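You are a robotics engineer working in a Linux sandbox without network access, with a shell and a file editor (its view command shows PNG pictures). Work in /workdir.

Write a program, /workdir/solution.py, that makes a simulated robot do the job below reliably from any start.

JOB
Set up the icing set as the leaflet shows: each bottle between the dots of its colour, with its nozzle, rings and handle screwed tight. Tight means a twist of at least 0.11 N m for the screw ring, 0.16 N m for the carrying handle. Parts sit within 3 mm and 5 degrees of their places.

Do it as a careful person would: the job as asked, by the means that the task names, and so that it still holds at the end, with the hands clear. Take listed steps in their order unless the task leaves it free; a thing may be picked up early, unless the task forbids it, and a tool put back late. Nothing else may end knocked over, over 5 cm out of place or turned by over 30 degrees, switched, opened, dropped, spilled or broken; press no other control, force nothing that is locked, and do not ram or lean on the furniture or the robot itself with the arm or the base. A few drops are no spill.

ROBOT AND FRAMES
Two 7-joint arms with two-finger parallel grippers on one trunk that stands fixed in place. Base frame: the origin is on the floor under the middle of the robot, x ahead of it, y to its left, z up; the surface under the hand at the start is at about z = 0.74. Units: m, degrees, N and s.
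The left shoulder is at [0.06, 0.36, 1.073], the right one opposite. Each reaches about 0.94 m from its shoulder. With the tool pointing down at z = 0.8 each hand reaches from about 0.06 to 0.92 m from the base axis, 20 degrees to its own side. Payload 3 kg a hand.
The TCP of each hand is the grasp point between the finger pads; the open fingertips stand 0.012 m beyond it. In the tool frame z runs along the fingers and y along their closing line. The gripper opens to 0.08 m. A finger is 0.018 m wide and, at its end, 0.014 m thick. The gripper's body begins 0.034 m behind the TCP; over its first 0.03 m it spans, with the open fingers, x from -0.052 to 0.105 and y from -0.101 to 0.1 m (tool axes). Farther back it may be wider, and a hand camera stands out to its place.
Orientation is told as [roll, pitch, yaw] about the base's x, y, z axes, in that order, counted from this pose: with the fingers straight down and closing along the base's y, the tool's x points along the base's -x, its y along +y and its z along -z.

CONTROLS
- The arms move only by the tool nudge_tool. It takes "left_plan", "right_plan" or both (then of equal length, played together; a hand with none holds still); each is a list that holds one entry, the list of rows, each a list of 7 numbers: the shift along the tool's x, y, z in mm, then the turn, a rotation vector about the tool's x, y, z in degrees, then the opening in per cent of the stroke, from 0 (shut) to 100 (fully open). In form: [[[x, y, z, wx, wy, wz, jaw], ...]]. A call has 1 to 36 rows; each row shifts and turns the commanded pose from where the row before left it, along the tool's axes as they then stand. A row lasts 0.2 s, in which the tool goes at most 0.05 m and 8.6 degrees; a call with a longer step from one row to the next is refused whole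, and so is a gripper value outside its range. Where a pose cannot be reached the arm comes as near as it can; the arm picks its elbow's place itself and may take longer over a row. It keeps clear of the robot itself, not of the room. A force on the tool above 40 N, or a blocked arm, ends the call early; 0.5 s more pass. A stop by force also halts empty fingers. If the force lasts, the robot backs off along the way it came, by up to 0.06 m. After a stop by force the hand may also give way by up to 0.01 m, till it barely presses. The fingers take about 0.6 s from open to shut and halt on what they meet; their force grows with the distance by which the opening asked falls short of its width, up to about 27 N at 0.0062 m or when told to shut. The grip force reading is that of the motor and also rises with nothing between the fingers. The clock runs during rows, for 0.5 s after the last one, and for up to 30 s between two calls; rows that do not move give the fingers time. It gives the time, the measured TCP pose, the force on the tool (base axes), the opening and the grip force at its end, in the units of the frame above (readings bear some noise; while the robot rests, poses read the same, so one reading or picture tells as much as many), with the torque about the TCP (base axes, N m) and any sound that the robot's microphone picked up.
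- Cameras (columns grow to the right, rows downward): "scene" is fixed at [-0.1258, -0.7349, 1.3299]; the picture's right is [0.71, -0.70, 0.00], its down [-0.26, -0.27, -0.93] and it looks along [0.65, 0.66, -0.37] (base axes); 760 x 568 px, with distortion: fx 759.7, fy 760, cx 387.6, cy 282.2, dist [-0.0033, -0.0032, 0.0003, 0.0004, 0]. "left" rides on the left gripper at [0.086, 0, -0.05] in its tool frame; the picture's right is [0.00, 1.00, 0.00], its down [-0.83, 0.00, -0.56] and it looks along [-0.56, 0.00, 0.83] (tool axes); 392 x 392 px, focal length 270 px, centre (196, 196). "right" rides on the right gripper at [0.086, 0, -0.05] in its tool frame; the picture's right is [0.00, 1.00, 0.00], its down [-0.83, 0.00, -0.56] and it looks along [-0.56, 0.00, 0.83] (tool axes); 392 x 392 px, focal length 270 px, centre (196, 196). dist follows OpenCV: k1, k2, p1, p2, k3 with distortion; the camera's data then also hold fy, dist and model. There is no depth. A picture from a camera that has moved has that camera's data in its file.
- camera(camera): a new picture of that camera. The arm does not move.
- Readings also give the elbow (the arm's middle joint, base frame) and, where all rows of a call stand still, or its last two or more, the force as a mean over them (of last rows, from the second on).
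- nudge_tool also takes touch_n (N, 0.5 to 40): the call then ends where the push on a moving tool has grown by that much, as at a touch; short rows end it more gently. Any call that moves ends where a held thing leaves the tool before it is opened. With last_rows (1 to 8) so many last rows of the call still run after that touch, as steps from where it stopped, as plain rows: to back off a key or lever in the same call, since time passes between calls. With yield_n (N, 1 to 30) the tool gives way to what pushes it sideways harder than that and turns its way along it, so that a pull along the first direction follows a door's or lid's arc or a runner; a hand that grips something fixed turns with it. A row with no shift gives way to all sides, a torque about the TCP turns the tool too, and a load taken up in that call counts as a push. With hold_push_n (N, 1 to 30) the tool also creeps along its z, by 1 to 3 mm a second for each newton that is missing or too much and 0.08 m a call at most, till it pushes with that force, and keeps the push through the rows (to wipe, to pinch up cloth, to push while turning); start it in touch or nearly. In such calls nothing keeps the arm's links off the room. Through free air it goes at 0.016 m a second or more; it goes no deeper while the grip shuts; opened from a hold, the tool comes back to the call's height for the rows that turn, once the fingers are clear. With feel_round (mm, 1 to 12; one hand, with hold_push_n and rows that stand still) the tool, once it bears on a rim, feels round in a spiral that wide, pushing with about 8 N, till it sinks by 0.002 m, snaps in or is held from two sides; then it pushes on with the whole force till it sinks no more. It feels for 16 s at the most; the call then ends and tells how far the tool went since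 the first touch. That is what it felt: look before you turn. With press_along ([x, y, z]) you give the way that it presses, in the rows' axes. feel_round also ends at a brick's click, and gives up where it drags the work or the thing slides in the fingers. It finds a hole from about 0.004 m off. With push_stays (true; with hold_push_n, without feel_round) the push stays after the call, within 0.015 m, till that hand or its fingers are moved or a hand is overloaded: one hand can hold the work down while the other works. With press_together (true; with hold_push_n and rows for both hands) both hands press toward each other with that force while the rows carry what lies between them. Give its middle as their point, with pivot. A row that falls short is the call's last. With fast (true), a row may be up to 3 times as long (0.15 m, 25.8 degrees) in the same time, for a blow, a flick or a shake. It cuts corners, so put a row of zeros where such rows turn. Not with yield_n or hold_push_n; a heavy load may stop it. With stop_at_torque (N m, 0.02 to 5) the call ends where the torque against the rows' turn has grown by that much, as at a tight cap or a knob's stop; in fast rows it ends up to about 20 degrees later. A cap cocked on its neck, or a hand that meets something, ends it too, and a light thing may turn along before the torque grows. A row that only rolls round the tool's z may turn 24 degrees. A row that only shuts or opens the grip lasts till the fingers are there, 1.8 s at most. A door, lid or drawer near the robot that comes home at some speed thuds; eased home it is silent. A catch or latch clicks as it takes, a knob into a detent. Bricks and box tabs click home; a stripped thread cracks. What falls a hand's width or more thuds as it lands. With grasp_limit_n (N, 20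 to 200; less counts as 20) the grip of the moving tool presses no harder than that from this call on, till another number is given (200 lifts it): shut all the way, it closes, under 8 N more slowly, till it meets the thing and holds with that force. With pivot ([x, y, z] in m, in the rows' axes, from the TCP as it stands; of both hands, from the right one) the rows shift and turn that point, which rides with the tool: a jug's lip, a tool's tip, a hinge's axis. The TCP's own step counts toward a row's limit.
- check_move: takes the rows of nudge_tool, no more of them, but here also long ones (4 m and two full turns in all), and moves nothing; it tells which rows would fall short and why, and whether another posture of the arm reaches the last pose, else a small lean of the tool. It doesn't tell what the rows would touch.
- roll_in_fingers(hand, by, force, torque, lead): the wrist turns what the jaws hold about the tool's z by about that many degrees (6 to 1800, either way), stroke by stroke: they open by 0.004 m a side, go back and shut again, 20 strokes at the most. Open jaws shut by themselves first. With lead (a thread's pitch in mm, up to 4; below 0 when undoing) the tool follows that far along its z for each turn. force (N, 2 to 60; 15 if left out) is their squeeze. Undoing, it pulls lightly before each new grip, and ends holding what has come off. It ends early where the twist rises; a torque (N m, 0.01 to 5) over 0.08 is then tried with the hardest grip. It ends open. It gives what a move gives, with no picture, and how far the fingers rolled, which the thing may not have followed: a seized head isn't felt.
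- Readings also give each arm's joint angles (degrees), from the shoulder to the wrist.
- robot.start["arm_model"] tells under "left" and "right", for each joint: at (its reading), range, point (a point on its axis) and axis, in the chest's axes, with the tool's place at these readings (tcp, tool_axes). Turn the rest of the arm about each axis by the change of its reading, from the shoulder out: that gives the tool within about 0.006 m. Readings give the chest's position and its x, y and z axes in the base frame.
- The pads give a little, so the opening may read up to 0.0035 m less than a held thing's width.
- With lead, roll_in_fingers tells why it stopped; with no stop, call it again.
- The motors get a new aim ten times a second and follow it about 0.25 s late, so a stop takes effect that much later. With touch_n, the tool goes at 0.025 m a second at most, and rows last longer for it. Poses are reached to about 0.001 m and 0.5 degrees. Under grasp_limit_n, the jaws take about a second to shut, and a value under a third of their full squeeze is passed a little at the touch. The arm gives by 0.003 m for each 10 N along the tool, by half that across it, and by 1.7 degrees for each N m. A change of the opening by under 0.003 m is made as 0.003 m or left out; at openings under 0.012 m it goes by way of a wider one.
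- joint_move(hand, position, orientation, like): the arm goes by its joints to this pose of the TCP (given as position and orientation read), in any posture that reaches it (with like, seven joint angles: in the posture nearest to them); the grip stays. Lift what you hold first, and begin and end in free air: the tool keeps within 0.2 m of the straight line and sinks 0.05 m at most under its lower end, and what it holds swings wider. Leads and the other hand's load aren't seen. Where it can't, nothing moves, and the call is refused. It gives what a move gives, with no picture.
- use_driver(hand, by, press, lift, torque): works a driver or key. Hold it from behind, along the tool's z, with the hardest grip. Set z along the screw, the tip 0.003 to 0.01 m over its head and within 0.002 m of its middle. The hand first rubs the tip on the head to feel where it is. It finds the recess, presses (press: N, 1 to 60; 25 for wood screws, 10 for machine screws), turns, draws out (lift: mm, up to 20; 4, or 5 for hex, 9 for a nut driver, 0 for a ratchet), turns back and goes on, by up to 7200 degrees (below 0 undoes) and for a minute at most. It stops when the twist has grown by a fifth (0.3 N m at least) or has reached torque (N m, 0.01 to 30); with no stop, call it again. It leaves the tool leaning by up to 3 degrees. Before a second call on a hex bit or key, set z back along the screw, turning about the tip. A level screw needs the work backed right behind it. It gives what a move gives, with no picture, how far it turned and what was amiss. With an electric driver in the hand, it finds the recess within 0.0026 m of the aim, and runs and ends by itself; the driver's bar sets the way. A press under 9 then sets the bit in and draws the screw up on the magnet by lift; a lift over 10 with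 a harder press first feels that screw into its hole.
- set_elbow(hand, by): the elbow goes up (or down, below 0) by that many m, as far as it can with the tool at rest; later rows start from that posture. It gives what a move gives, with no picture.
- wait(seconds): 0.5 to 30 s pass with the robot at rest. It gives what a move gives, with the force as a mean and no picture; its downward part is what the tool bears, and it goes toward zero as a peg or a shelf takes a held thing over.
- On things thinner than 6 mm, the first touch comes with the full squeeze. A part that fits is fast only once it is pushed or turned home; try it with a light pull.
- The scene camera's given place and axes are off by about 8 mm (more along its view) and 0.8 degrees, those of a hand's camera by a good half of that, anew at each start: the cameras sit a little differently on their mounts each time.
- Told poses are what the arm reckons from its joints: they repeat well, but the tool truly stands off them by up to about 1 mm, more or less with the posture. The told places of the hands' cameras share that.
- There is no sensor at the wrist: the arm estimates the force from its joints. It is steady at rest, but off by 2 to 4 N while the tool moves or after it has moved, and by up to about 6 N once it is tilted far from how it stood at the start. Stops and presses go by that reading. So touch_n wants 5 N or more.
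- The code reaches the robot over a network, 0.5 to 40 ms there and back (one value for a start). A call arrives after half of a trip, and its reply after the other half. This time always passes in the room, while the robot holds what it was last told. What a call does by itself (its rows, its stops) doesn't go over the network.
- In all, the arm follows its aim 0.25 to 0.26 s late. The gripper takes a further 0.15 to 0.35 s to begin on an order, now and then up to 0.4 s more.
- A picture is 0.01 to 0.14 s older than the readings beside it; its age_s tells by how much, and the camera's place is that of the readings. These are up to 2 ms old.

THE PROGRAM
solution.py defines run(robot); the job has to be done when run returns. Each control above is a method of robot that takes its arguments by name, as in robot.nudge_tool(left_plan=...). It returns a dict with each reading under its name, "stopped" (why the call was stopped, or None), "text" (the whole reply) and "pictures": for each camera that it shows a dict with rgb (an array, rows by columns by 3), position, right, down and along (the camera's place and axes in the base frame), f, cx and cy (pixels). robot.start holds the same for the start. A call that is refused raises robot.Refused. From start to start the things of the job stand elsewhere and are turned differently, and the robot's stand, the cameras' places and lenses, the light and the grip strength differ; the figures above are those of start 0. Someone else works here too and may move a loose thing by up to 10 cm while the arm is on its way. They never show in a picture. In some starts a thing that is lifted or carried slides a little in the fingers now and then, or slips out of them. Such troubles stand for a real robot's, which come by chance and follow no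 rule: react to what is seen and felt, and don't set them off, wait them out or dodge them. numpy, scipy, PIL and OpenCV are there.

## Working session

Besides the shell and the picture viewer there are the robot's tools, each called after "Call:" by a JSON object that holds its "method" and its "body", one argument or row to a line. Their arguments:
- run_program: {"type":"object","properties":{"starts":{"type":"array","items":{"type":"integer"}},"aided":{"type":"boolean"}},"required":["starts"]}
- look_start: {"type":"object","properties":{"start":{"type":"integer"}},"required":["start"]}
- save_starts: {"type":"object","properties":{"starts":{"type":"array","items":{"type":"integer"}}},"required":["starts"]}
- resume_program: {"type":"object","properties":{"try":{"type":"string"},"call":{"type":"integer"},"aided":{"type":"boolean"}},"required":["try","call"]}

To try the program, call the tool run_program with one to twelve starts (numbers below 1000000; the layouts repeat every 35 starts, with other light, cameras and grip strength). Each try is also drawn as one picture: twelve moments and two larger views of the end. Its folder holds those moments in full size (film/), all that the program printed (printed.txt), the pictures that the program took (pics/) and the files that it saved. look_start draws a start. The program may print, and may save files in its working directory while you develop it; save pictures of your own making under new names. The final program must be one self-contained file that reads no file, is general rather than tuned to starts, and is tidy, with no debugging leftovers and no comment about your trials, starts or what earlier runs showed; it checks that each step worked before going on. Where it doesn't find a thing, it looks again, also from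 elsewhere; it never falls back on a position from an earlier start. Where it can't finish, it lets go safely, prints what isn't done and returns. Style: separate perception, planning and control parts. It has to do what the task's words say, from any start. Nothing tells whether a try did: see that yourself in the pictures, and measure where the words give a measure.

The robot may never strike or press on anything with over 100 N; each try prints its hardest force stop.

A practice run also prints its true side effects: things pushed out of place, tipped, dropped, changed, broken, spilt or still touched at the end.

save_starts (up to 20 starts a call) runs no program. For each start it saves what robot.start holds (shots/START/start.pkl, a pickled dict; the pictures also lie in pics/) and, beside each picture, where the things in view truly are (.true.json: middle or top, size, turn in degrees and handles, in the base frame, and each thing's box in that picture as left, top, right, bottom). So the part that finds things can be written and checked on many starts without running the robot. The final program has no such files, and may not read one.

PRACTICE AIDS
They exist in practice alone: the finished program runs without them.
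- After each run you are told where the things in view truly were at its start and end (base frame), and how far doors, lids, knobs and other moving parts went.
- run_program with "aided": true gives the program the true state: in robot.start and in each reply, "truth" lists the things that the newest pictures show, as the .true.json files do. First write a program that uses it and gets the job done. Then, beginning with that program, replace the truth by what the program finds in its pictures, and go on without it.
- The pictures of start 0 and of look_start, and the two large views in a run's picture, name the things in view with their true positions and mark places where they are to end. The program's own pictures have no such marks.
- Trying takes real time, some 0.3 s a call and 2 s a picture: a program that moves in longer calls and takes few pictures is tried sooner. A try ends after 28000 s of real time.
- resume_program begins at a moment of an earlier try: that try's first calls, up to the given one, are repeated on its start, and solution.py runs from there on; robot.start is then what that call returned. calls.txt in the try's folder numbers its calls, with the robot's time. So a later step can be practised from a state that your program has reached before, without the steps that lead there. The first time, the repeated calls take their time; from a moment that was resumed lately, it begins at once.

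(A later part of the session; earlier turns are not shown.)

```bash
cd /workdir && cat src/p7_ctrl.py
```

```text
# ----------------------------------------------------------------------------------------------------------------
# Control
# ----------------------------------------------------------------------------------------------------------------

class Setback(Exception):
    """A step went wrong in a way that another attempt may mend."""


class Arm:
    """One arm with its gripper and camera.

    aim follows the pose last commanded, from which rows are counted; load is (part, its pose in the tool frame)
    while a part is held; grasp is set while the fingers stand round a part; origin holds the poses of tool and
    part at the last taking.
    """

    def __init__(self, robot, side):
        self.robot, self.side = robot, side
        self.mount = np.zeros(6)
        self.load = self.grasp = self.origin = None
        self.note(robot.start)
        self.aim, self.jaw = self.pose, self.opening

    def note(self, reply):
        turned = Rotation.from_euler("xyz", reply[f"{self.side}_orientation"], degrees=True).as_matrix()
        self.pose = Pose(reply[f"{self.side}_position"], turned @ TOOL_DOWN)
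        self.opening, self.elbow = reply[f"{self.side}_opening"], vec(*reply[f"{self.side}_elbow"])
        self.wrist = -SIDES[self.side] * reply[f"{self.side}_joint angles"][6]
        if self.load:
            self.load[0].pose = self.pose @ self.load[1]
        return reply

    def nudge(self, rows, **options):
        jaw = float(np.clip(100 * self.jaw / STROKE, 0, 100))
        plan = [[float(x) for x in row] + [jaw] for row in rows]
        return self.note(self.robot.nudge_tool(**{f"{self.side}_plan": [plan]}, **options))["stopped"]

    def play(self, poses, **options):
        """Sends one row for each pose. Returns why the call was stopped, or None."""
        steps = [a.inverse() @ b for a, b in zip([self.aim] + poses, poses)]
        stopped = self.nudge([[*(1000 * s.p), *Rotation.from_matrix(s.R).as_rotvec(degrees=True)] for s in steps],
                             **options)
        self.aim = self.pose if stopped else poses[-1]
        return stopped

    def lags(self):
        distance, angle = self.aim.gap(self.pose)
        return distance > 0.004 or angle > 2

    def follow(self, poses, **options):
        """Moves through poses, one per row. Returns True if a touch ended the move early."""
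        for first in range(0, len(poses), 36):
            stopped = self.play(poses[first:first + 36], **options)
            if self.lags():
                stopped = self.play([self.aim] * 2)
            if self.lags() and self.aim.gap(self.pose)[0] < 0.012 and self.aim.gap(self.pose)[1] < 6:
                goal, self.aim = self.aim, self.pose
                stopped = self.play([goal] * 2, **options)
            if stopped and "as much as was asked" in stopped:
                return True
            if stopped or self.lags():
                self.aim = self.pose
                raise Setback(stopped or f"the {self.side} arm fell short")
            self.aim = Leg(self.aim, self.pose).at(0.3)
        return False

    def run(self, legs):
        step, turn_step = (0.028, 6.5) if self.load else (0.04, 7.5)
        self.follow([pose for leg in legs for pose in leg.rows(step, turn_step)])

    def straight(self, pose):
        self.run([Leg(self.aim, pose)])

    def feel(self, pose, force):
        """Goes slowly straight to a pose. Returns True if it met something on the way."""
        leg = Leg(self.aim, pose)
        return self.follow([leg.at(t) for t in np.linspace(0, 1, int(leg.length / 0.003) + 2)[1:]], touch_n=force)

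    def unwind(self):
        """Turns the wrist away from the end of its range."""
        off_middle = self.wrist - 45 * SIDES[self.side]
        if abs(off_middle) > 125:
            self.straight(self.aim @ Pose(0 * UP, turn(UP, -np.sign(off_middle) * 50)))

    def unfold(self):
        """Brings an arm back into its usual posture: the elbow up, and the wrist not flipped over."""
        sideways = unit(np.cross(UP, self.pose.backed(0.2).p - shoulder(self.side)))
        if abs((self.elbow - shoulder(self.side)) @ sideways) > 0.11:
            self.note(self.robot.set_elbow(hand=self.side, by=0.15))
        if abs(wrap(self.wrist - posture(self.side, self.pose)[3])) > 80:
            self.straight(self.aim.shifted(max(1.0 - self.aim.p[2], 0) * UP))
            self.note(self.robot.joint_move(hand=self.side, position=parking_pose(self.side).p.tolist(),
                                            orientation=[0, 0, 0], like=[0, -45, 0, 155, 0, 70, 0]))
            self.aim = self.pose

    def feel_round(self, width):
        """Presses down and searches in a spiral for the hole."""
        down = [float(x) for x in self.aim.R.T @ -UP]
        self.nudge([[0] * 6] * 4, hold_push_n=8, feel_round=width, press_along=down)
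        self.aim = self.pose

    def set_jaw(self, opening):
        self.jaw = opening
        self.nudge([[0] * 6])

    def roll(self, angle, torque, lead):
        """Turns the held part about the tool's axis. Returns how far, and why it was stopped."""
        reply = self.note(self.robot.roll_in_fingers(hand=self.side, by=angle, force=15, torque=torque, lead=lead))
        self.aim, self.jaw = self.pose, self.opening
        return abs(reply.get("fingers rolled", 0.0)), reply["stopped"] or ""

    def close_in(self, part, grasp, tool):
        """Brings the open fingers round a part; a shallow grasp goes on until the fingertips touch."""
        self.grasp, self.jaw = grasp, grasp.opening
        self.straight(tool.backed(0.04))
        self.feel(tool.backed(-0.7 * grasp.short), 12)
        if (tool.p - self.pose.p) @ tool.axis > 0.003:
            part.lose()
            raise Setback(f"the fingers met something on the way to the {part.name}")

    def grips(self):
        """Whether the fingers stand as far apart as the grasp needs."""
        return abs(self.opening - self.grasp.width) < 0.004

    def shut_on(self, part):
        self.set_jaw(0.0)
        if not self.grips():
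            part.lose()
            raise Setback(f"the fingers did not close on the {part.name}")
        grip = self.pose.inverse() @ part.pose
        self.load = part, grip.shifted(vec(0, -(grip @ (self.grasp.height * UP))[1], 0))
        self.origin, part.close_views = (self.pose, part.pose), []

    def check_hold(self):
        """Shuts the fingers again, and gives the part up unless they still hold it as they did."""
        self.set_jaw(0.0)
        if not self.grips():
            self.give_up()

    def give_up(self):
        """Lowers whatever is left in the fingers until it touches, and counts the part as lost."""
        if self.opening > 0.004:
            self.feel(self.aim.shifted((TABLE - self.aim.p[2]) * UP), 6)
        self.load[0].lose()
        self.load = None

    def release(self):
        self.load = None
        self.set_jaw(self.grasp.opening)

    def withdraw(self):
        """Opens the fingers and draws them back from what they stand round."""
        self.release()
        self.grasp = None
        self.straight(self.aim.backed(Planner.HOVER))

    def look(self):
        picture = self.robot.camera(camera=self.side)["pictures"][self.side]
        return View(picture, self.pose, self.opening, self.mount)


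class Thread:
    """A screw thread: its pitch (mm), the turn from first touch to tight (degrees) and the torque to ask for."""

    def __init__(self, lead, travel, torque):
        self.lead, self.travel, self.torque = lead, travel, torque


class Job:
    ATTEMPTS = 8
    THREADS = {"ring": Thread(3.0, 900, 0.24), "handle": Thread(1.25, 1400, 0.27)}

    def __init__(self, robot):
        self.robot = robot
        self.scene = Scene()
        self.planner = Planner(self.scene)
        self.arms = {side: Arm(robot, side) for side in SIDES}
        self.overview = []
        self.caddy_in_doubt = False
        self.ring_on, self.turned, self.tight, self.put_off = {}, Counter(), set(), set()

    # Getting about

    def go(self, arm, pose):
        """Takes an arm to a pose, clear of the things and of the other hand."""
        other_hand = self.arms[OTHER[arm.side]].pose
        arm.unfold()
        arm.run(self.planner.route(arm.side, arm.aim, pose, max(arm.jaw, arm.opening), arm.load, other_hand))

    def park(self, arm):
        if arm.pose.gap(parking_pose(arm.side))[0] > 0.02:
            self.go(arm, parking_pose(arm.side))

    def travel(self, arm, pose):
        """Takes an arm to a pose, with the other arm parked out of its way."""
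        self.park(self.arms[OTHER[arm.side]])
        self.go(arm, pose)

    def look_at(self, arm, target, distance, swing=0, elevation=65):
        """A list with one view of a point, or with none if the arm can't get a sight of it."""
        pose = self.planner.viewpoint(arm.side, target, distance, swing, elevation)
        if pose is None:
            return []
        self.travel(arm, pose)
        return [arm.look()]

    def nearest_arm(self, point):
        return min(self.arms.values(), key=lambda arm: np.linalg.norm(point - shoulder(arm.side))
                   - 0.05 * (arm.pose.gap(parking_pose(arm.side))[0] > 0.02))

    # Finding things

    def sweep(self, arm, x=0.62):
        """Views of an arm's side of the table from high up."""
        arm.jaw = STROKE
        views = []
        for y in (0.44, 0.24, 0.04) if arm.side == "left" else (-0.28, -0.1):
            target = vec(x, y, TABLE)
            views += self.look_at(arm, target, 0.44, -SIDES[arm.side] * bearing(target - shoulder(arm.side)), 76)
        return views

    def calibrate_camera(self, arm, views):
        centre = self.scene.caddy @ (CADDY_HEIGHT * UP)
        for swings in ((40, -30, -100), (10, -60, 70)):
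            for swing in swings:
                views += self.look_at(arm, centre, 0.26, swing, 62)
            result = calibrate(views, self.scene.caddy)
            if result:
                arm.mount, caddy = result
                for view in views:
                    view.remount(arm.mount)
                return caddy
        raise Setback(f"the {arm.side} camera could not be calibrated")

    def survey(self):
        scene, left, right = self.scene, self.arms["left"], self.arms["right"]
        views = []
        for x in (0.62, 0.52, 0.7):
            views += self.sweep(left, x)
            scene.caddy, scene.leaflet = find_caddy(views), find_leaflet(views)
            if scene.caddy and scene.leaflet:
                break
        else:
            raise Setback("the caddy or the leaflet was not found")
        scene.caddy = self.calibrate_camera(left, views)
        more = self.sweep(right)
        self.calibrate_camera(right, more)
        views += more
        scene.table, scene.leaflet = find_table(views), find_leaflet(views) or scene.leaflet
        scene.read(views)
        self.overview = views

    def look_round(self, point):
        """Yields ever more views of the surroundings of a point."""
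        arm, views = self.nearest_arm(point), []
        arm.jaw = STROKE
        for distance, stances in ((0.3, ((40, 62), (-45, 62))), (0.38, ((-100, 75), (75, 55)))):
            for swing, elevation in stances:
                views += self.look_at(arm, vec(*point[:2], TABLE + 0.02), distance, swing, elevation)
            if views:
                yield views

    def look_for(self, part):
        """Yields ever more views in which to seek a lost part: (views, the point it is near, the support to ask)."""
        near = part.last_seen
        for views in () if near is None else self.look_round(near):
            yield views, near, Scene.FOUND
        for x, least in ((0.62, Scene.SEEN), (0.48, Scene.HINTED), (0.76, Scene.HINTED)):
            views = [view for arm in self.arms.values() for view in self.sweep(arm, x)]
            self.scene.table = find_table(self.overview + views)
            yield views, None, least

    def search(self, part):
        """Looks for a lost part, and inspects the likeliest sightings until one is borne out."""
        fits, inspected = [], []
        for views, near, least in self.look_for(part):
            fits = sorted(fits + self.scene.sightings(part, views, near), key=lambda fit: -fit.support)
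            fresh = (fit for fit in fits if fit.support > least
                     and all(np.linalg.norm(fit.pose @ part.kind.middle - point) > 0.02 for point in inspected))
            for fit in itertools.islice(fresh, 3):
                part.pose = fit.pose
                inspected.append(part.middle)
                if self.inspect(part):
                    return
        part.last_seen = None
        raise Setback(f"the {part.name} was not found")

    def search_caddy(self):
        """Finds the caddy again, and checks that what was put on it is still there."""
        scene = self.scene
        for views in self.look_round(scene.caddy.p):
            if not scene.confirm_caddy(views):
                scene.move_caddy(find_caddy(views) or scene.caddy)
            if scene.confirm_caddy(views):
                self.caddy_in_doubt = False
                for colour in (c for c in COLOURS if self.ring_on.get(c) not in self.tight):
                    for part in (part for part in (scene.bottles[colour], scene.nozzles[colour]) if part.seated):
                        fit = scene.measure(part, part.pose, views)
                        if fit.seen > 0.3 and fit.support < Scene.SEEN:
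                            part.lose()
                return
        raise Setback("the caddy was not found")

    def doubt_caddy(self, what):
        self.caddy_in_doubt = True
        raise Setback(f"the {what} was not where it had been")

    # Taking and placing

    def measure_grip(self, arm):
        """Looks at the part in the fingers and notes how it lies there. Returns the view."""
        part, grip = arm.load
        view = arm.look()
        if not arm.grips():
            raise Setback(f"the {part.name} left the fingers")
        fit = fit_held(part, grip, view)
        if fit.support > 0.3:
            part.pose, arm.load = fit.pose, (part, view.tool.inverse() @ fit.pose)
        return view

    def inspect(self, part):
        """Measures a part from two sides at close range. Returns False, and gives it up for lost, if it isn't there."""
        for _ in range(3):
            arm, views, point = self.nearest_arm(part.middle), [], part.middle
            arm.jaw = STROKE
            for tool in self.planner.close_viewpoints(arm.side, part):
                self.travel(arm, tool)
                views.append(arm.look())
            if not self.scene.find(part, views, point):
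                break
            if np.linalg.norm(part.middle - point) < 0.03:
                part.close_views = views
                return True
        part.lose()
        return False

    def locate(self, part):
        """Makes sure of a part's pose: inspects it if it has fallen over, and searches for it if it is lost."""
< truncated lines 341-368 >
... None if the part lies otherwise than was planned for."""
        arm = self.approach(part, move)
        if arm:
            arm.shut_on(part)
            part.misses.clear()
            arm.straight(arm.aim.shifted(0.03 * UP))
        return arm

    def placing_pose(self, arm, near, goal):
        """The tool pose close to near that puts the held part's base and axis on a goal."""
        part, grip = arm.load
        R = Rotation.from_rotvec(turn_between(near.R @ grip.axis, goal.axis)).as_matrix() @ near.R
        if part.kind.name == "bottle":
            sideways = goal.R.T @ R @ grip.R[:, 0]
            R = turn(goal.axis, -wrap(bearing(sideways), 90)) @ R
        return Pose(goal.p - R @ grip.p, R)

    def set_down(self, arm, near, goal):
        """Puts the held part on the table."""
        part = arm.load[0]
        self.travel(arm, self.placing_pose(arm, near, goal).shifted(0.04 * UP))
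        self.measure_grip(arm)
        place = self.placing_pose(arm, near, goal)
        arm.straight(place.shifted(0.035 * UP))
        arm.feel(place.shifted(-0.008 * UP), 6)
        part.pose = place @ arm.load[1]
        arm.withdraw()
        if not is_upright(goal):
            part.lose()

    def hand_over(self, giver, move):
        """Holds a part out for the other hand, which takes it over. Returns that hand and its move."""
        part, onward = giver.load[0], move.onward
        taker = self.arms[onward.side]
        self.travel(giver, self.placing_pose(giver, move.place, move.goal))
        taker.jaw = onward.grasp.opening
        self.go(taker, onward.take.backed(Planner.HOVER))
        self.measure_grip(giver)
        giver.straight(self.placing_pose(giver, move.place, move.goal))
        taker.close_in(part, onward.grasp, onward.take)
        taker.shut_on(part)
        giver.withdraw()
        return taker, onward

    def relay(self, part, move):
        """Brings a part to a bare place, from where it is easier to take."""
        arm = self.take(part, move)
        if arm and move.onward:
            arm, move = self.hand_over(arm, move)
        if arm:
            self.set_down(arm, move.place, move.goal)

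    def drag(self, part, move):
        """Draws or pushes a part that can't be grasped where it is into the open, with the shut fingertips."""
        arm = self.arms[move.side]
        arm.jaw = 0.0
        self.travel(arm, move.take.backed(Planner.HOVER))
        arm.straight(move.take.backed(0.02))
        if self.scene.is_on_rack(part):
            if arm.feel(move.take, 6):
                arm.straight(arm.aim.shifted(0.002 * UP))
        elif arm.feel(move.take.shifted(0.006 * UP), 6) or arm.feel(move.take.shifted(-0.006 * UP), 6):
            arm.straight(arm.aim.shifted(-0.002 * UP))
        arm.feel(arm.aim.shifted(move.place.p - move.take.p), 15)
        arm.straight(arm.aim.backed(Planner.HOVER))
        part.pose = move.goal
        part.lose()

    def make_room(self, part, move):
        """Moves a neighbour aside if that makes a part much easier to take. Returns whether it set about it.

        The first time, the part is only put off, as the other steps may clear the way.
        """
        other = self.planner.plan_clearing(part, move.cost if move else np.inf)
        if other and other.kind is part.kind and part not in self.put_off:
            self.put_off.add(part)
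            raise Setback(f"the {part.name} is hemmed in")
        if other:
            self.locate(other)
            move = self.planner.plan_relay(other)
            if move:
                self.relay(other, move)
        return other is not None

    def fetch(self, part, goal, straight=False):
        """Takes a part with a hand that can bring it to a goal, by way of a bare place if need be."""
        planner = self.planner
        for _ in range(10):
            self.locate(part)
            direct = planner.plan(part, [(0, goal)], straight) if part.pose.axis[2] > 0.5 else None
            move = direct
            if direct is None or direct.cost > 3.3:
                detour = planner.plan_relay(part)
                move = detour if detour and (direct is None or detour.cost + 1.5 < direct.cost) else direct
                move = move or planner.plan_drag(part)
                if (move is None or move.cost > 3.3) and self.make_room(part, move):
                    continue
            if move is None:
                part.lose()
                raise Setback(f"no way was found to take the {part.name}")
            if move is not direct:
                (self.relay if move.grasp else self.drag)(part, move)
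            elif self.take(part, move):
                return self.arms[move.side], move
        raise Setback(f"the {part.name} could not be brought within reach")

    def lower_onto(self, arm, place, goal, depth):
        """Lowers the held part onto a goal and gropes for the way in if it lands on a rim. Returns whether it is in."""
        part = arm.load[0]
        offsets = np.vstack([0 * UP, circle(0.0012, 0, 6), circle(0.0023, 0, 9)])
        for offset in offsets if part is self.scene.handle else offsets[:1]:
            arm.straight(place.shifted(offset + (depth + 0.005) * UP))
            arm.feel(place.shifted(offset - 0.005 * UP), 6)
            if part.pose.p[2] - goal.p[2] > 0.0027 and part is not self.scene.handle:
                arm.feel_round(4)
            if part.pose.p[2] - goal.p[2] < 0.003:
                return True
        return False

    def insert(self, arm, move, locate, depth, gap):
        """Puts the held part onto the goal that locate measures in a view; it goes in by depth."""
        self.travel(arm, self.placing_pose(arm, move.place, move.goal).shifted((depth + gap) * UP))
        for _ in range(3):
            goal = locate(self.measure_grip(arm))
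            place = self.placing_pose(arm, move.place, goal)
            if self.lower_onto(arm, place, goal, depth):
                return goal
            arm.straight(place.shifted((depth + gap) * UP))
        raise Setback(f"the {arm.load[0].name} would not go in")

    def sits_at(self, arm, part, goal, slack):
        """Whether a part is seen at a goal, from where the hand is or else from other sides."""
        views = [arm.look()]
        for swing in (45, -45, None):
            fit = self.scene.measure(part, goal, views, 0.0015)
            if fit.support > Scene.SEEN and fit.pose.gap(goal)[0] < slack:
                part.pose = fit.pose
                return True
            if swing:
                views += self.look_at(arm, goal @ part.shape.middle, 0.22, swing, 55)
        return False

    def seat(self, part, goal, locate, depth, gap):
        """Puts a part into its socket and checks that it sits there."""
        self.locate(part)
        if part.pose.gap(goal)[0] > 0.003 or not is_upright(part.pose):
            arm, move = self.fetch(part, goal)
            goal = self.insert(arm, move, locate, depth, gap)
            arm.withdraw()
            if not self.sits_at(arm, part, goal, 0.004):
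                part.lose()
                raise Setback(f"the {part.name} was not seen in its place")
        part.seated = True

    def start_thread(self, part, goal, locate, depth):
        """Puts a part on its thread and leaves the open fingers round it, in line with the thread."""
        arm, move = self.fetch(part, goal, straight=True)
        self.insert(arm, move, locate, depth, 0.012)
        arm.release()
        part.seated, self.turned[part] = True, 0
        arm.straight(Pose(part.pose.p + move.grasp.height * UP, move.place.R))
        return arm

    def is_engaged(self, part, seat):
        """Whether a part has been turned on the thread that leads to a seat, and is still there."""
        return self.turned[part] > 0 and part.pose is not None and part.pose.gap(seat)[0] < 0.012

    def resume_thread(self, part):
        """Brings open fingers round a part that is on its thread already."""
        move = self.planner.plan(part, [(0, part.pose)], straight=True)
        arm = move and self.approach(part, move)
        if not arm:
            raise Setback(f"the {part.name} could not be taken up again")
        return arm

    def tighten(self, arm, part, seat):
        """Turns a part until it stops twice at the torque; undoes it if that comes too early or not at all."""
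        thread, stops = self.THREADS[part.kind.name], 0
        while stops < 2 and self.turned[part] < 1.6 * thread.travel:
            turned, stopped = arm.roll(120 if stops else 720, thread.torque, thread.lead)
            if "hold nothing" in stopped:
                part.lose()
                raise Setback(f"the {part.name} left its thread")
            self.turned[part] += max(turned, 20)
            stops = stops + 1 if "torque asked" in stopped else 0
        run_down = stops == 2 and self.turned[part] > 0.5 * thread.travel
        if not run_down:
            arm.roll(-min(self.turned.pop(part) + 360, 1800), 2 * thread.torque, -thread.lead)
            part.lose()
        else:
            part.pose = seat
        arm.withdraw()
        arm.unwind()
        if not run_down:
            raise Setback(f"the {part.name} did not run down its thread")
        if not self.sits_at(arm, part, seat, 0.005):
            raise Setback(f"the {part.name} was not seen in its place")
        part.seated = True
        self.tight.add(part)

    # The leaflet's steps

    def measure_caddy(self, view):
        if not self.scene.confirm_caddy([view]):
            self.doubt_caddy("caddy")

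    def measure_bottle(self, colour, view):
        if not self.scene.confirm(self.scene.bottles[colour], [view]):
            self.doubt_caddy(f"{colour} bottle")

    def seat_bottle(self, colour):
        def locate(view):
            self.measure_caddy(view)
            return self.scene.pocket(colour)

        self.seat(self.scene.bottles[colour], self.scene.pocket(colour), locate, CADDY_HEIGHT - POCKET_FLOOR, 0.04)

    def seat_nozzle(self, colour):
        def locate(view):
            self.measure_bottle(colour, view)
            return self.scene.on_neck(colour, NECK_TOP - SPIGOT)

        self.seat(self.scene.nozzles[colour], self.scene.on_neck(colour, NECK_TOP - SPIGOT), locate, SPIGOT, 0.022)

    def screw_ring(self, colour):
        def locate(view):
            self.measure_bottle(colour, view)
            return scene.on_neck(colour, RING_START)

        scene, ring = self.scene, self.ring_on.get(colour)
        if self.is_engaged(ring, scene.on_neck(colour, RING_SEAT)):
            arm = self.resume_thread(ring)
        else:
            goal = scene.on_neck(colour, RING_START)
            self.ring_on.pop(colour, None)
            ring = min((ring for ring in scene.rings if ring not in self.ring_on.values()),
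                       key=lambda ring: (ring.pose is None, ring in self.put_off, ring.pose and ring.pose.gap(goal)[0]))
            self.ring_on[colour] = ring
            arm = self.start_thread(ring, goal, locate, 0.0365)
        self.tighten(arm, ring, scene.on_neck(colour, RING_SEAT))

    def screw_handle(self):
        def locate(view):
            self.measure_caddy(view)
            return scene.on_stud(HANDLE_START)

        scene, handle = self.scene, self.scene.handle
        arm = (self.resume_thread(handle) if self.is_engaged(handle, scene.on_stud(0)) else
               self.start_thread(handle, scene.on_stud(HANDLE_START), locate, 0.009))
        self.tighten(arm, handle, scene.on_stud(0))

    # The whole job

    def open_stages(self):
        """What is still to do, stage by stage in the leaflet's order; each step is (what is amiss, its action)."""
        scene = self.scene
        stages = [
            [(f"the {c} bottle is not in its pocket", partial(self.seat_bottle, c))
             for c in COLOURS if not scene.bottles[c].seated],
            [(f"the {c} bottle has no nozzle", partial(self.seat_nozzle, c))
             for c in COLOURS if not scene.nozzles[c].seated],
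            [(f"the {c} bottle has no tight ring", partial(self.screw_ring, c))
             for c in COLOURS if self.ring_on.get(c) not in self.tight],
            [("the handle is not tight on the caddy", self.screw_handle)] if scene.handle not in self.tight else []]
        return [stage for stage in stages if stage]

    def put_aside(self, arm):
        """Stands the held part on a bare place, or else lays it back as it was."""
        landing = self.planner.landing(arm.side, arm.load[0], arm.grasp)
        self.set_down(arm, *(landing[1:] if landing else arm.origin))

    def free_hands(self):
        """Puts down what a hand still holds and draws the fingers clear."""
        for arm in self.arms.values():
            if arm.load:
                arm.check_hold()
                self.caddy_in_doubt |= arm.load is None and np.linalg.norm((arm.pose.p - self.scene.caddy.p)[:2]) < 0.2
        for arm in sorted(self.arms.values(), key=lambda arm: arm.load is not None):
            if arm.load and not self.arms[OTHER[arm.side]].load:
                self.put_aside(arm)
            elif arm.grasp:
                arm.withdraw()

    def prepare(self):
        """Frees the hands and finds whatever is unknown, in doubt or has been dropped."""
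        self.free_hands()
        if not self.overview:
            self.survey()
        for _ in range(2):
            for part in self.scene.parts:
                if part.pose is None and part.last_seen is not None:
                    self.search(part)
            if self.caddy_in_doubt:
                self.search_caddy()

    def let_go(self):
        """Lets go of what a hand could not put down in a proper place."""
        for arm in self.arms.values():
            if arm.load:
                arm.give_up()
                arm.withdraw()

    def finish(self):
        self.free_hands()
        for arm in self.arms.values():
            self.park(arm)

    def attempt(self, action):
        try:
            action()
            return True
        except (Setback, self.robot.Refused) as setback:
            print(f"Setback: {setback}.")
            return False

    def perform(self):
        """Works through the stages in order, trying each step several times. Returns what is left undone."""
        tries = Counter()
        while self.open_stages() and any(self.attempt(self.prepare) for _ in range(3)):
            amiss, action = min(self.open_stages()[0], key=lambda step: tries[step[0]])
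            if tries[amiss] == self.ATTEMPTS:
                break
            tries[amiss] += 1
            self.attempt(action)
        any(self.attempt(action) for action in (self.finish, self.finish, lambda: (self.let_go(), self.finish())))
        return [amiss for stage in self.open_stages() for amiss, _ in stage]


def run(robot):
    undone = Job(robot).perform()
    print("Not done: " + "; ".join(undone) + "." if undone else "The icing set is assembled.")
```

```bash
cd /workdir && sed -n 338,372p src/p7_ctrl.py; cat src/p0_head.py
```

```text
    def locate(self, part):
        """Makes sure of a part's pose: inspects it if it has fallen over, and searches for it if it is lost."""
        if part.pose and not part.close_views and not is_upright(part.pose):
            self.inspect(part)
        if part.pose is None:
            self.search(part)

    def approach(self, part, move):
        """Brings open fingers round a part. Returns the arm, or None if the part lies otherwise than was planned for."""
        scene, arm = self.scene, self.arms[move.side]
        arm.jaw = max(move.grasp.opening, 0.05)
        self.travel(arm, move.take.backed(Planner.HOVER))
        view, before = arm.look(), part.pose
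        scene.update([view], part)
        if not (scene.confirm(part, [view]) and (not part.close_views or scene.confirm(part, part.close_views + [view]))):
            part.close_views = []
            if not scene.find(part, [view], part.middle, Scene.CERTAIN):
                part.lose()
            return None
        take = (part.pose @ before.inverse() @ move.take if part.kind.name == "bottle" or not is_upright(before)
                else move.take.shifted(part.pose.p - before.p))
        room = Obstacles(scene, arm.side, part).clearance(take, move.grasp.opening, retreat=Planner.HOVER)
        if take.gap(move.take)[0] > 0.006 or room < 0.0015 or strain(arm.side, take) == np.inf:
            return None
        part.misses[move.grasp.key] += 1
        arm.close_in(part, move.grasp, take)
        return arm

    def take(self, part, move):
        """Grasps a part and lifts it. Returns the arm, or None if the part lies otherwise than was planned for."""
        arm = self.approach(part, move)
        if arm:
            arm.shut_on(part)
            part.misses.clear()
"""Sets up the icing set: bottles into the caddy, nozzles into the bottles, rings and handle screwed tight.

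The file has three parts. Perception finds the things in the hand cameras' pictures, planning chooses hands,
grasps and paths, and control moves the arms and checks every step. Units are metres and degrees.
"""
import itertools
from collections import Counter
from functools import cache, partial

import cv2
import numpy as np
from scipy import ndimage
from scipy.optimize import least_squares
from scipy.spatial import ConvexHull, KDTree
from scipy.spatial.transform import Rotation

# The set, as its leaflet shows it. COLOURS runs anticlockwise round the caddy.
COLOURS = ("pink", "green", "chocolate")
NOZZLE_FOR = {"pink": "gold", "green": "blue", "chocolate": "silver"}
TABLE = 0.740
CADDY_RADIUS, CADDY_HEIGHT = 0.095, 0.035
POCKET_CIRCLE, POCKET_FLOOR, POCKET_HALF = 0.055, 0.010, 0.023
DOT_RADIUS, DOT_CIRCLE, DOT_SPREAD, DOT_HEIGHT = 0.007, 0.072, 29.0, 0.0355
RACK_HEIGHT, RACK_HOLES, RACK_PEG, SPIGOT = 0.014, (-0.085, -0.030, 0.025), 0.083, 0.007
LEAFLET_WIDTH = 0.42
NECK_TOP, RING_START, RING_SEAT, HANDLE_START = 0.098, 0.0955, 0.089, 0.005

# The robot.
SIDES = {"left": 1, "right": -1}
OTHER = {"left": "right", "right": "left"}
STROKE = 0.08
PAD_CORNER = np.array([0.009, 0.0093, 0.009])
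CAMERA_PLACE, CAMERA_PITCH = np.array([0.086, 0.0, -0.05]), 34.0
TOOL_DOWN = np.diag([-1.0, 1.0, -1.0])
UP = np.array([0.0, 0.0, 1.0])


# ----------------------------------------------------------------------------------------------------------------
# Geometry
# ----------------------------------------------------------------------------------------------------------------

def vec(*values):
    return np.array(values, float)


def unit(v):
    return v / max(np.linalg.norm(v), 1e-12)


def turn(axis, degrees):
    return Rotation.from_rotvec(unit(np.asarray(axis, float)) * np.radians(degrees)).as_matrix()


def turn_between(a, b):
    """The rotation vector of the shortest turn from one direction to another."""
    return unit(np.cross(a, b)) * np.radians(angle_between(a, b))


def angle_between(a, b):
    return np.degrees(np.arccos(np.clip(unit(a) @ unit(b), -1, 1)))


def heading(degrees):
    return vec(np.cos(np.radians(degrees)), np.sin(np.radians(degrees)), 0)


def bearing(v):
    return np.degrees(np.arctan2(v[1], v[0]))


def wrap(degrees, period=360):
    return (degrees + period / 2) % period - period / 2


def ramp(x, low, high):
    return np.clip((x - low) / (high - low), 0, 1)


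def circle(radius, z, n=32):
    t = np.arange(n) * 2 * np.pi / n
    return np.c_[radius * np.cos(t), radius * np.sin(t), np.full(n, z)]


def box(x, y, z):
    return np.stack(np.meshgrid(x, y, z, indexing="ij"), -1).reshape(-1, 3).astype(float)


def block_distance(blocks, points, reach=0.035):
    """The least signed distance between boxes (low corner, high corner) and points, up to reach."""
    least = reach
    for low, high in blocks:
        close = points[((points > low - least) & (points < high + least)).all(1)]
        if len(close):
            beyond = np.maximum(low - close, close - high)
            least = min(least, (np.linalg.norm(np.maximum(beyond, 0), axis=1) + np.minimum(beyond.max(1), 0)).min())
    return least


class Pose:
    """A rigid placement: origin p and axes R (columns)."""

    def __init__(self, p, R=np.eye(3)):
        self.p, self.R = np.array(p, float), np.array(R, float)

    def __matmul__(self, other):
        if isinstance(other, Pose):
            return Pose(self.p + self.R @ other.p, self.R @ other.R)
        return np.asarray(other) @ self.R.T + self.p

    def inverse(self):
        return Pose(-self.R.T @ self.p, self.R.T)

    def shifted(self, d):
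        return Pose(self.p + d, self.R)

    def backed(self, distance):
        return self.shifted(-distance * self.axis)

    def gap(self, other):
        """Distance and angle to another pose."""
        return np.linalg.norm(other.p - self.p), np.degrees(Rotation.from_matrix(self.R.T @ other.R).magnitude())

    @property
    def axis(self):
        return self.R[:, 2]


def small_pose(x):
    return Pose(x[:3], Rotation.from_rotvec(x[3:6]).as_matrix())


# ----------------------------------------------------------------------------------------------------------------
# Perception
# ----------------------------------------------------------------------------------------------------------------
```

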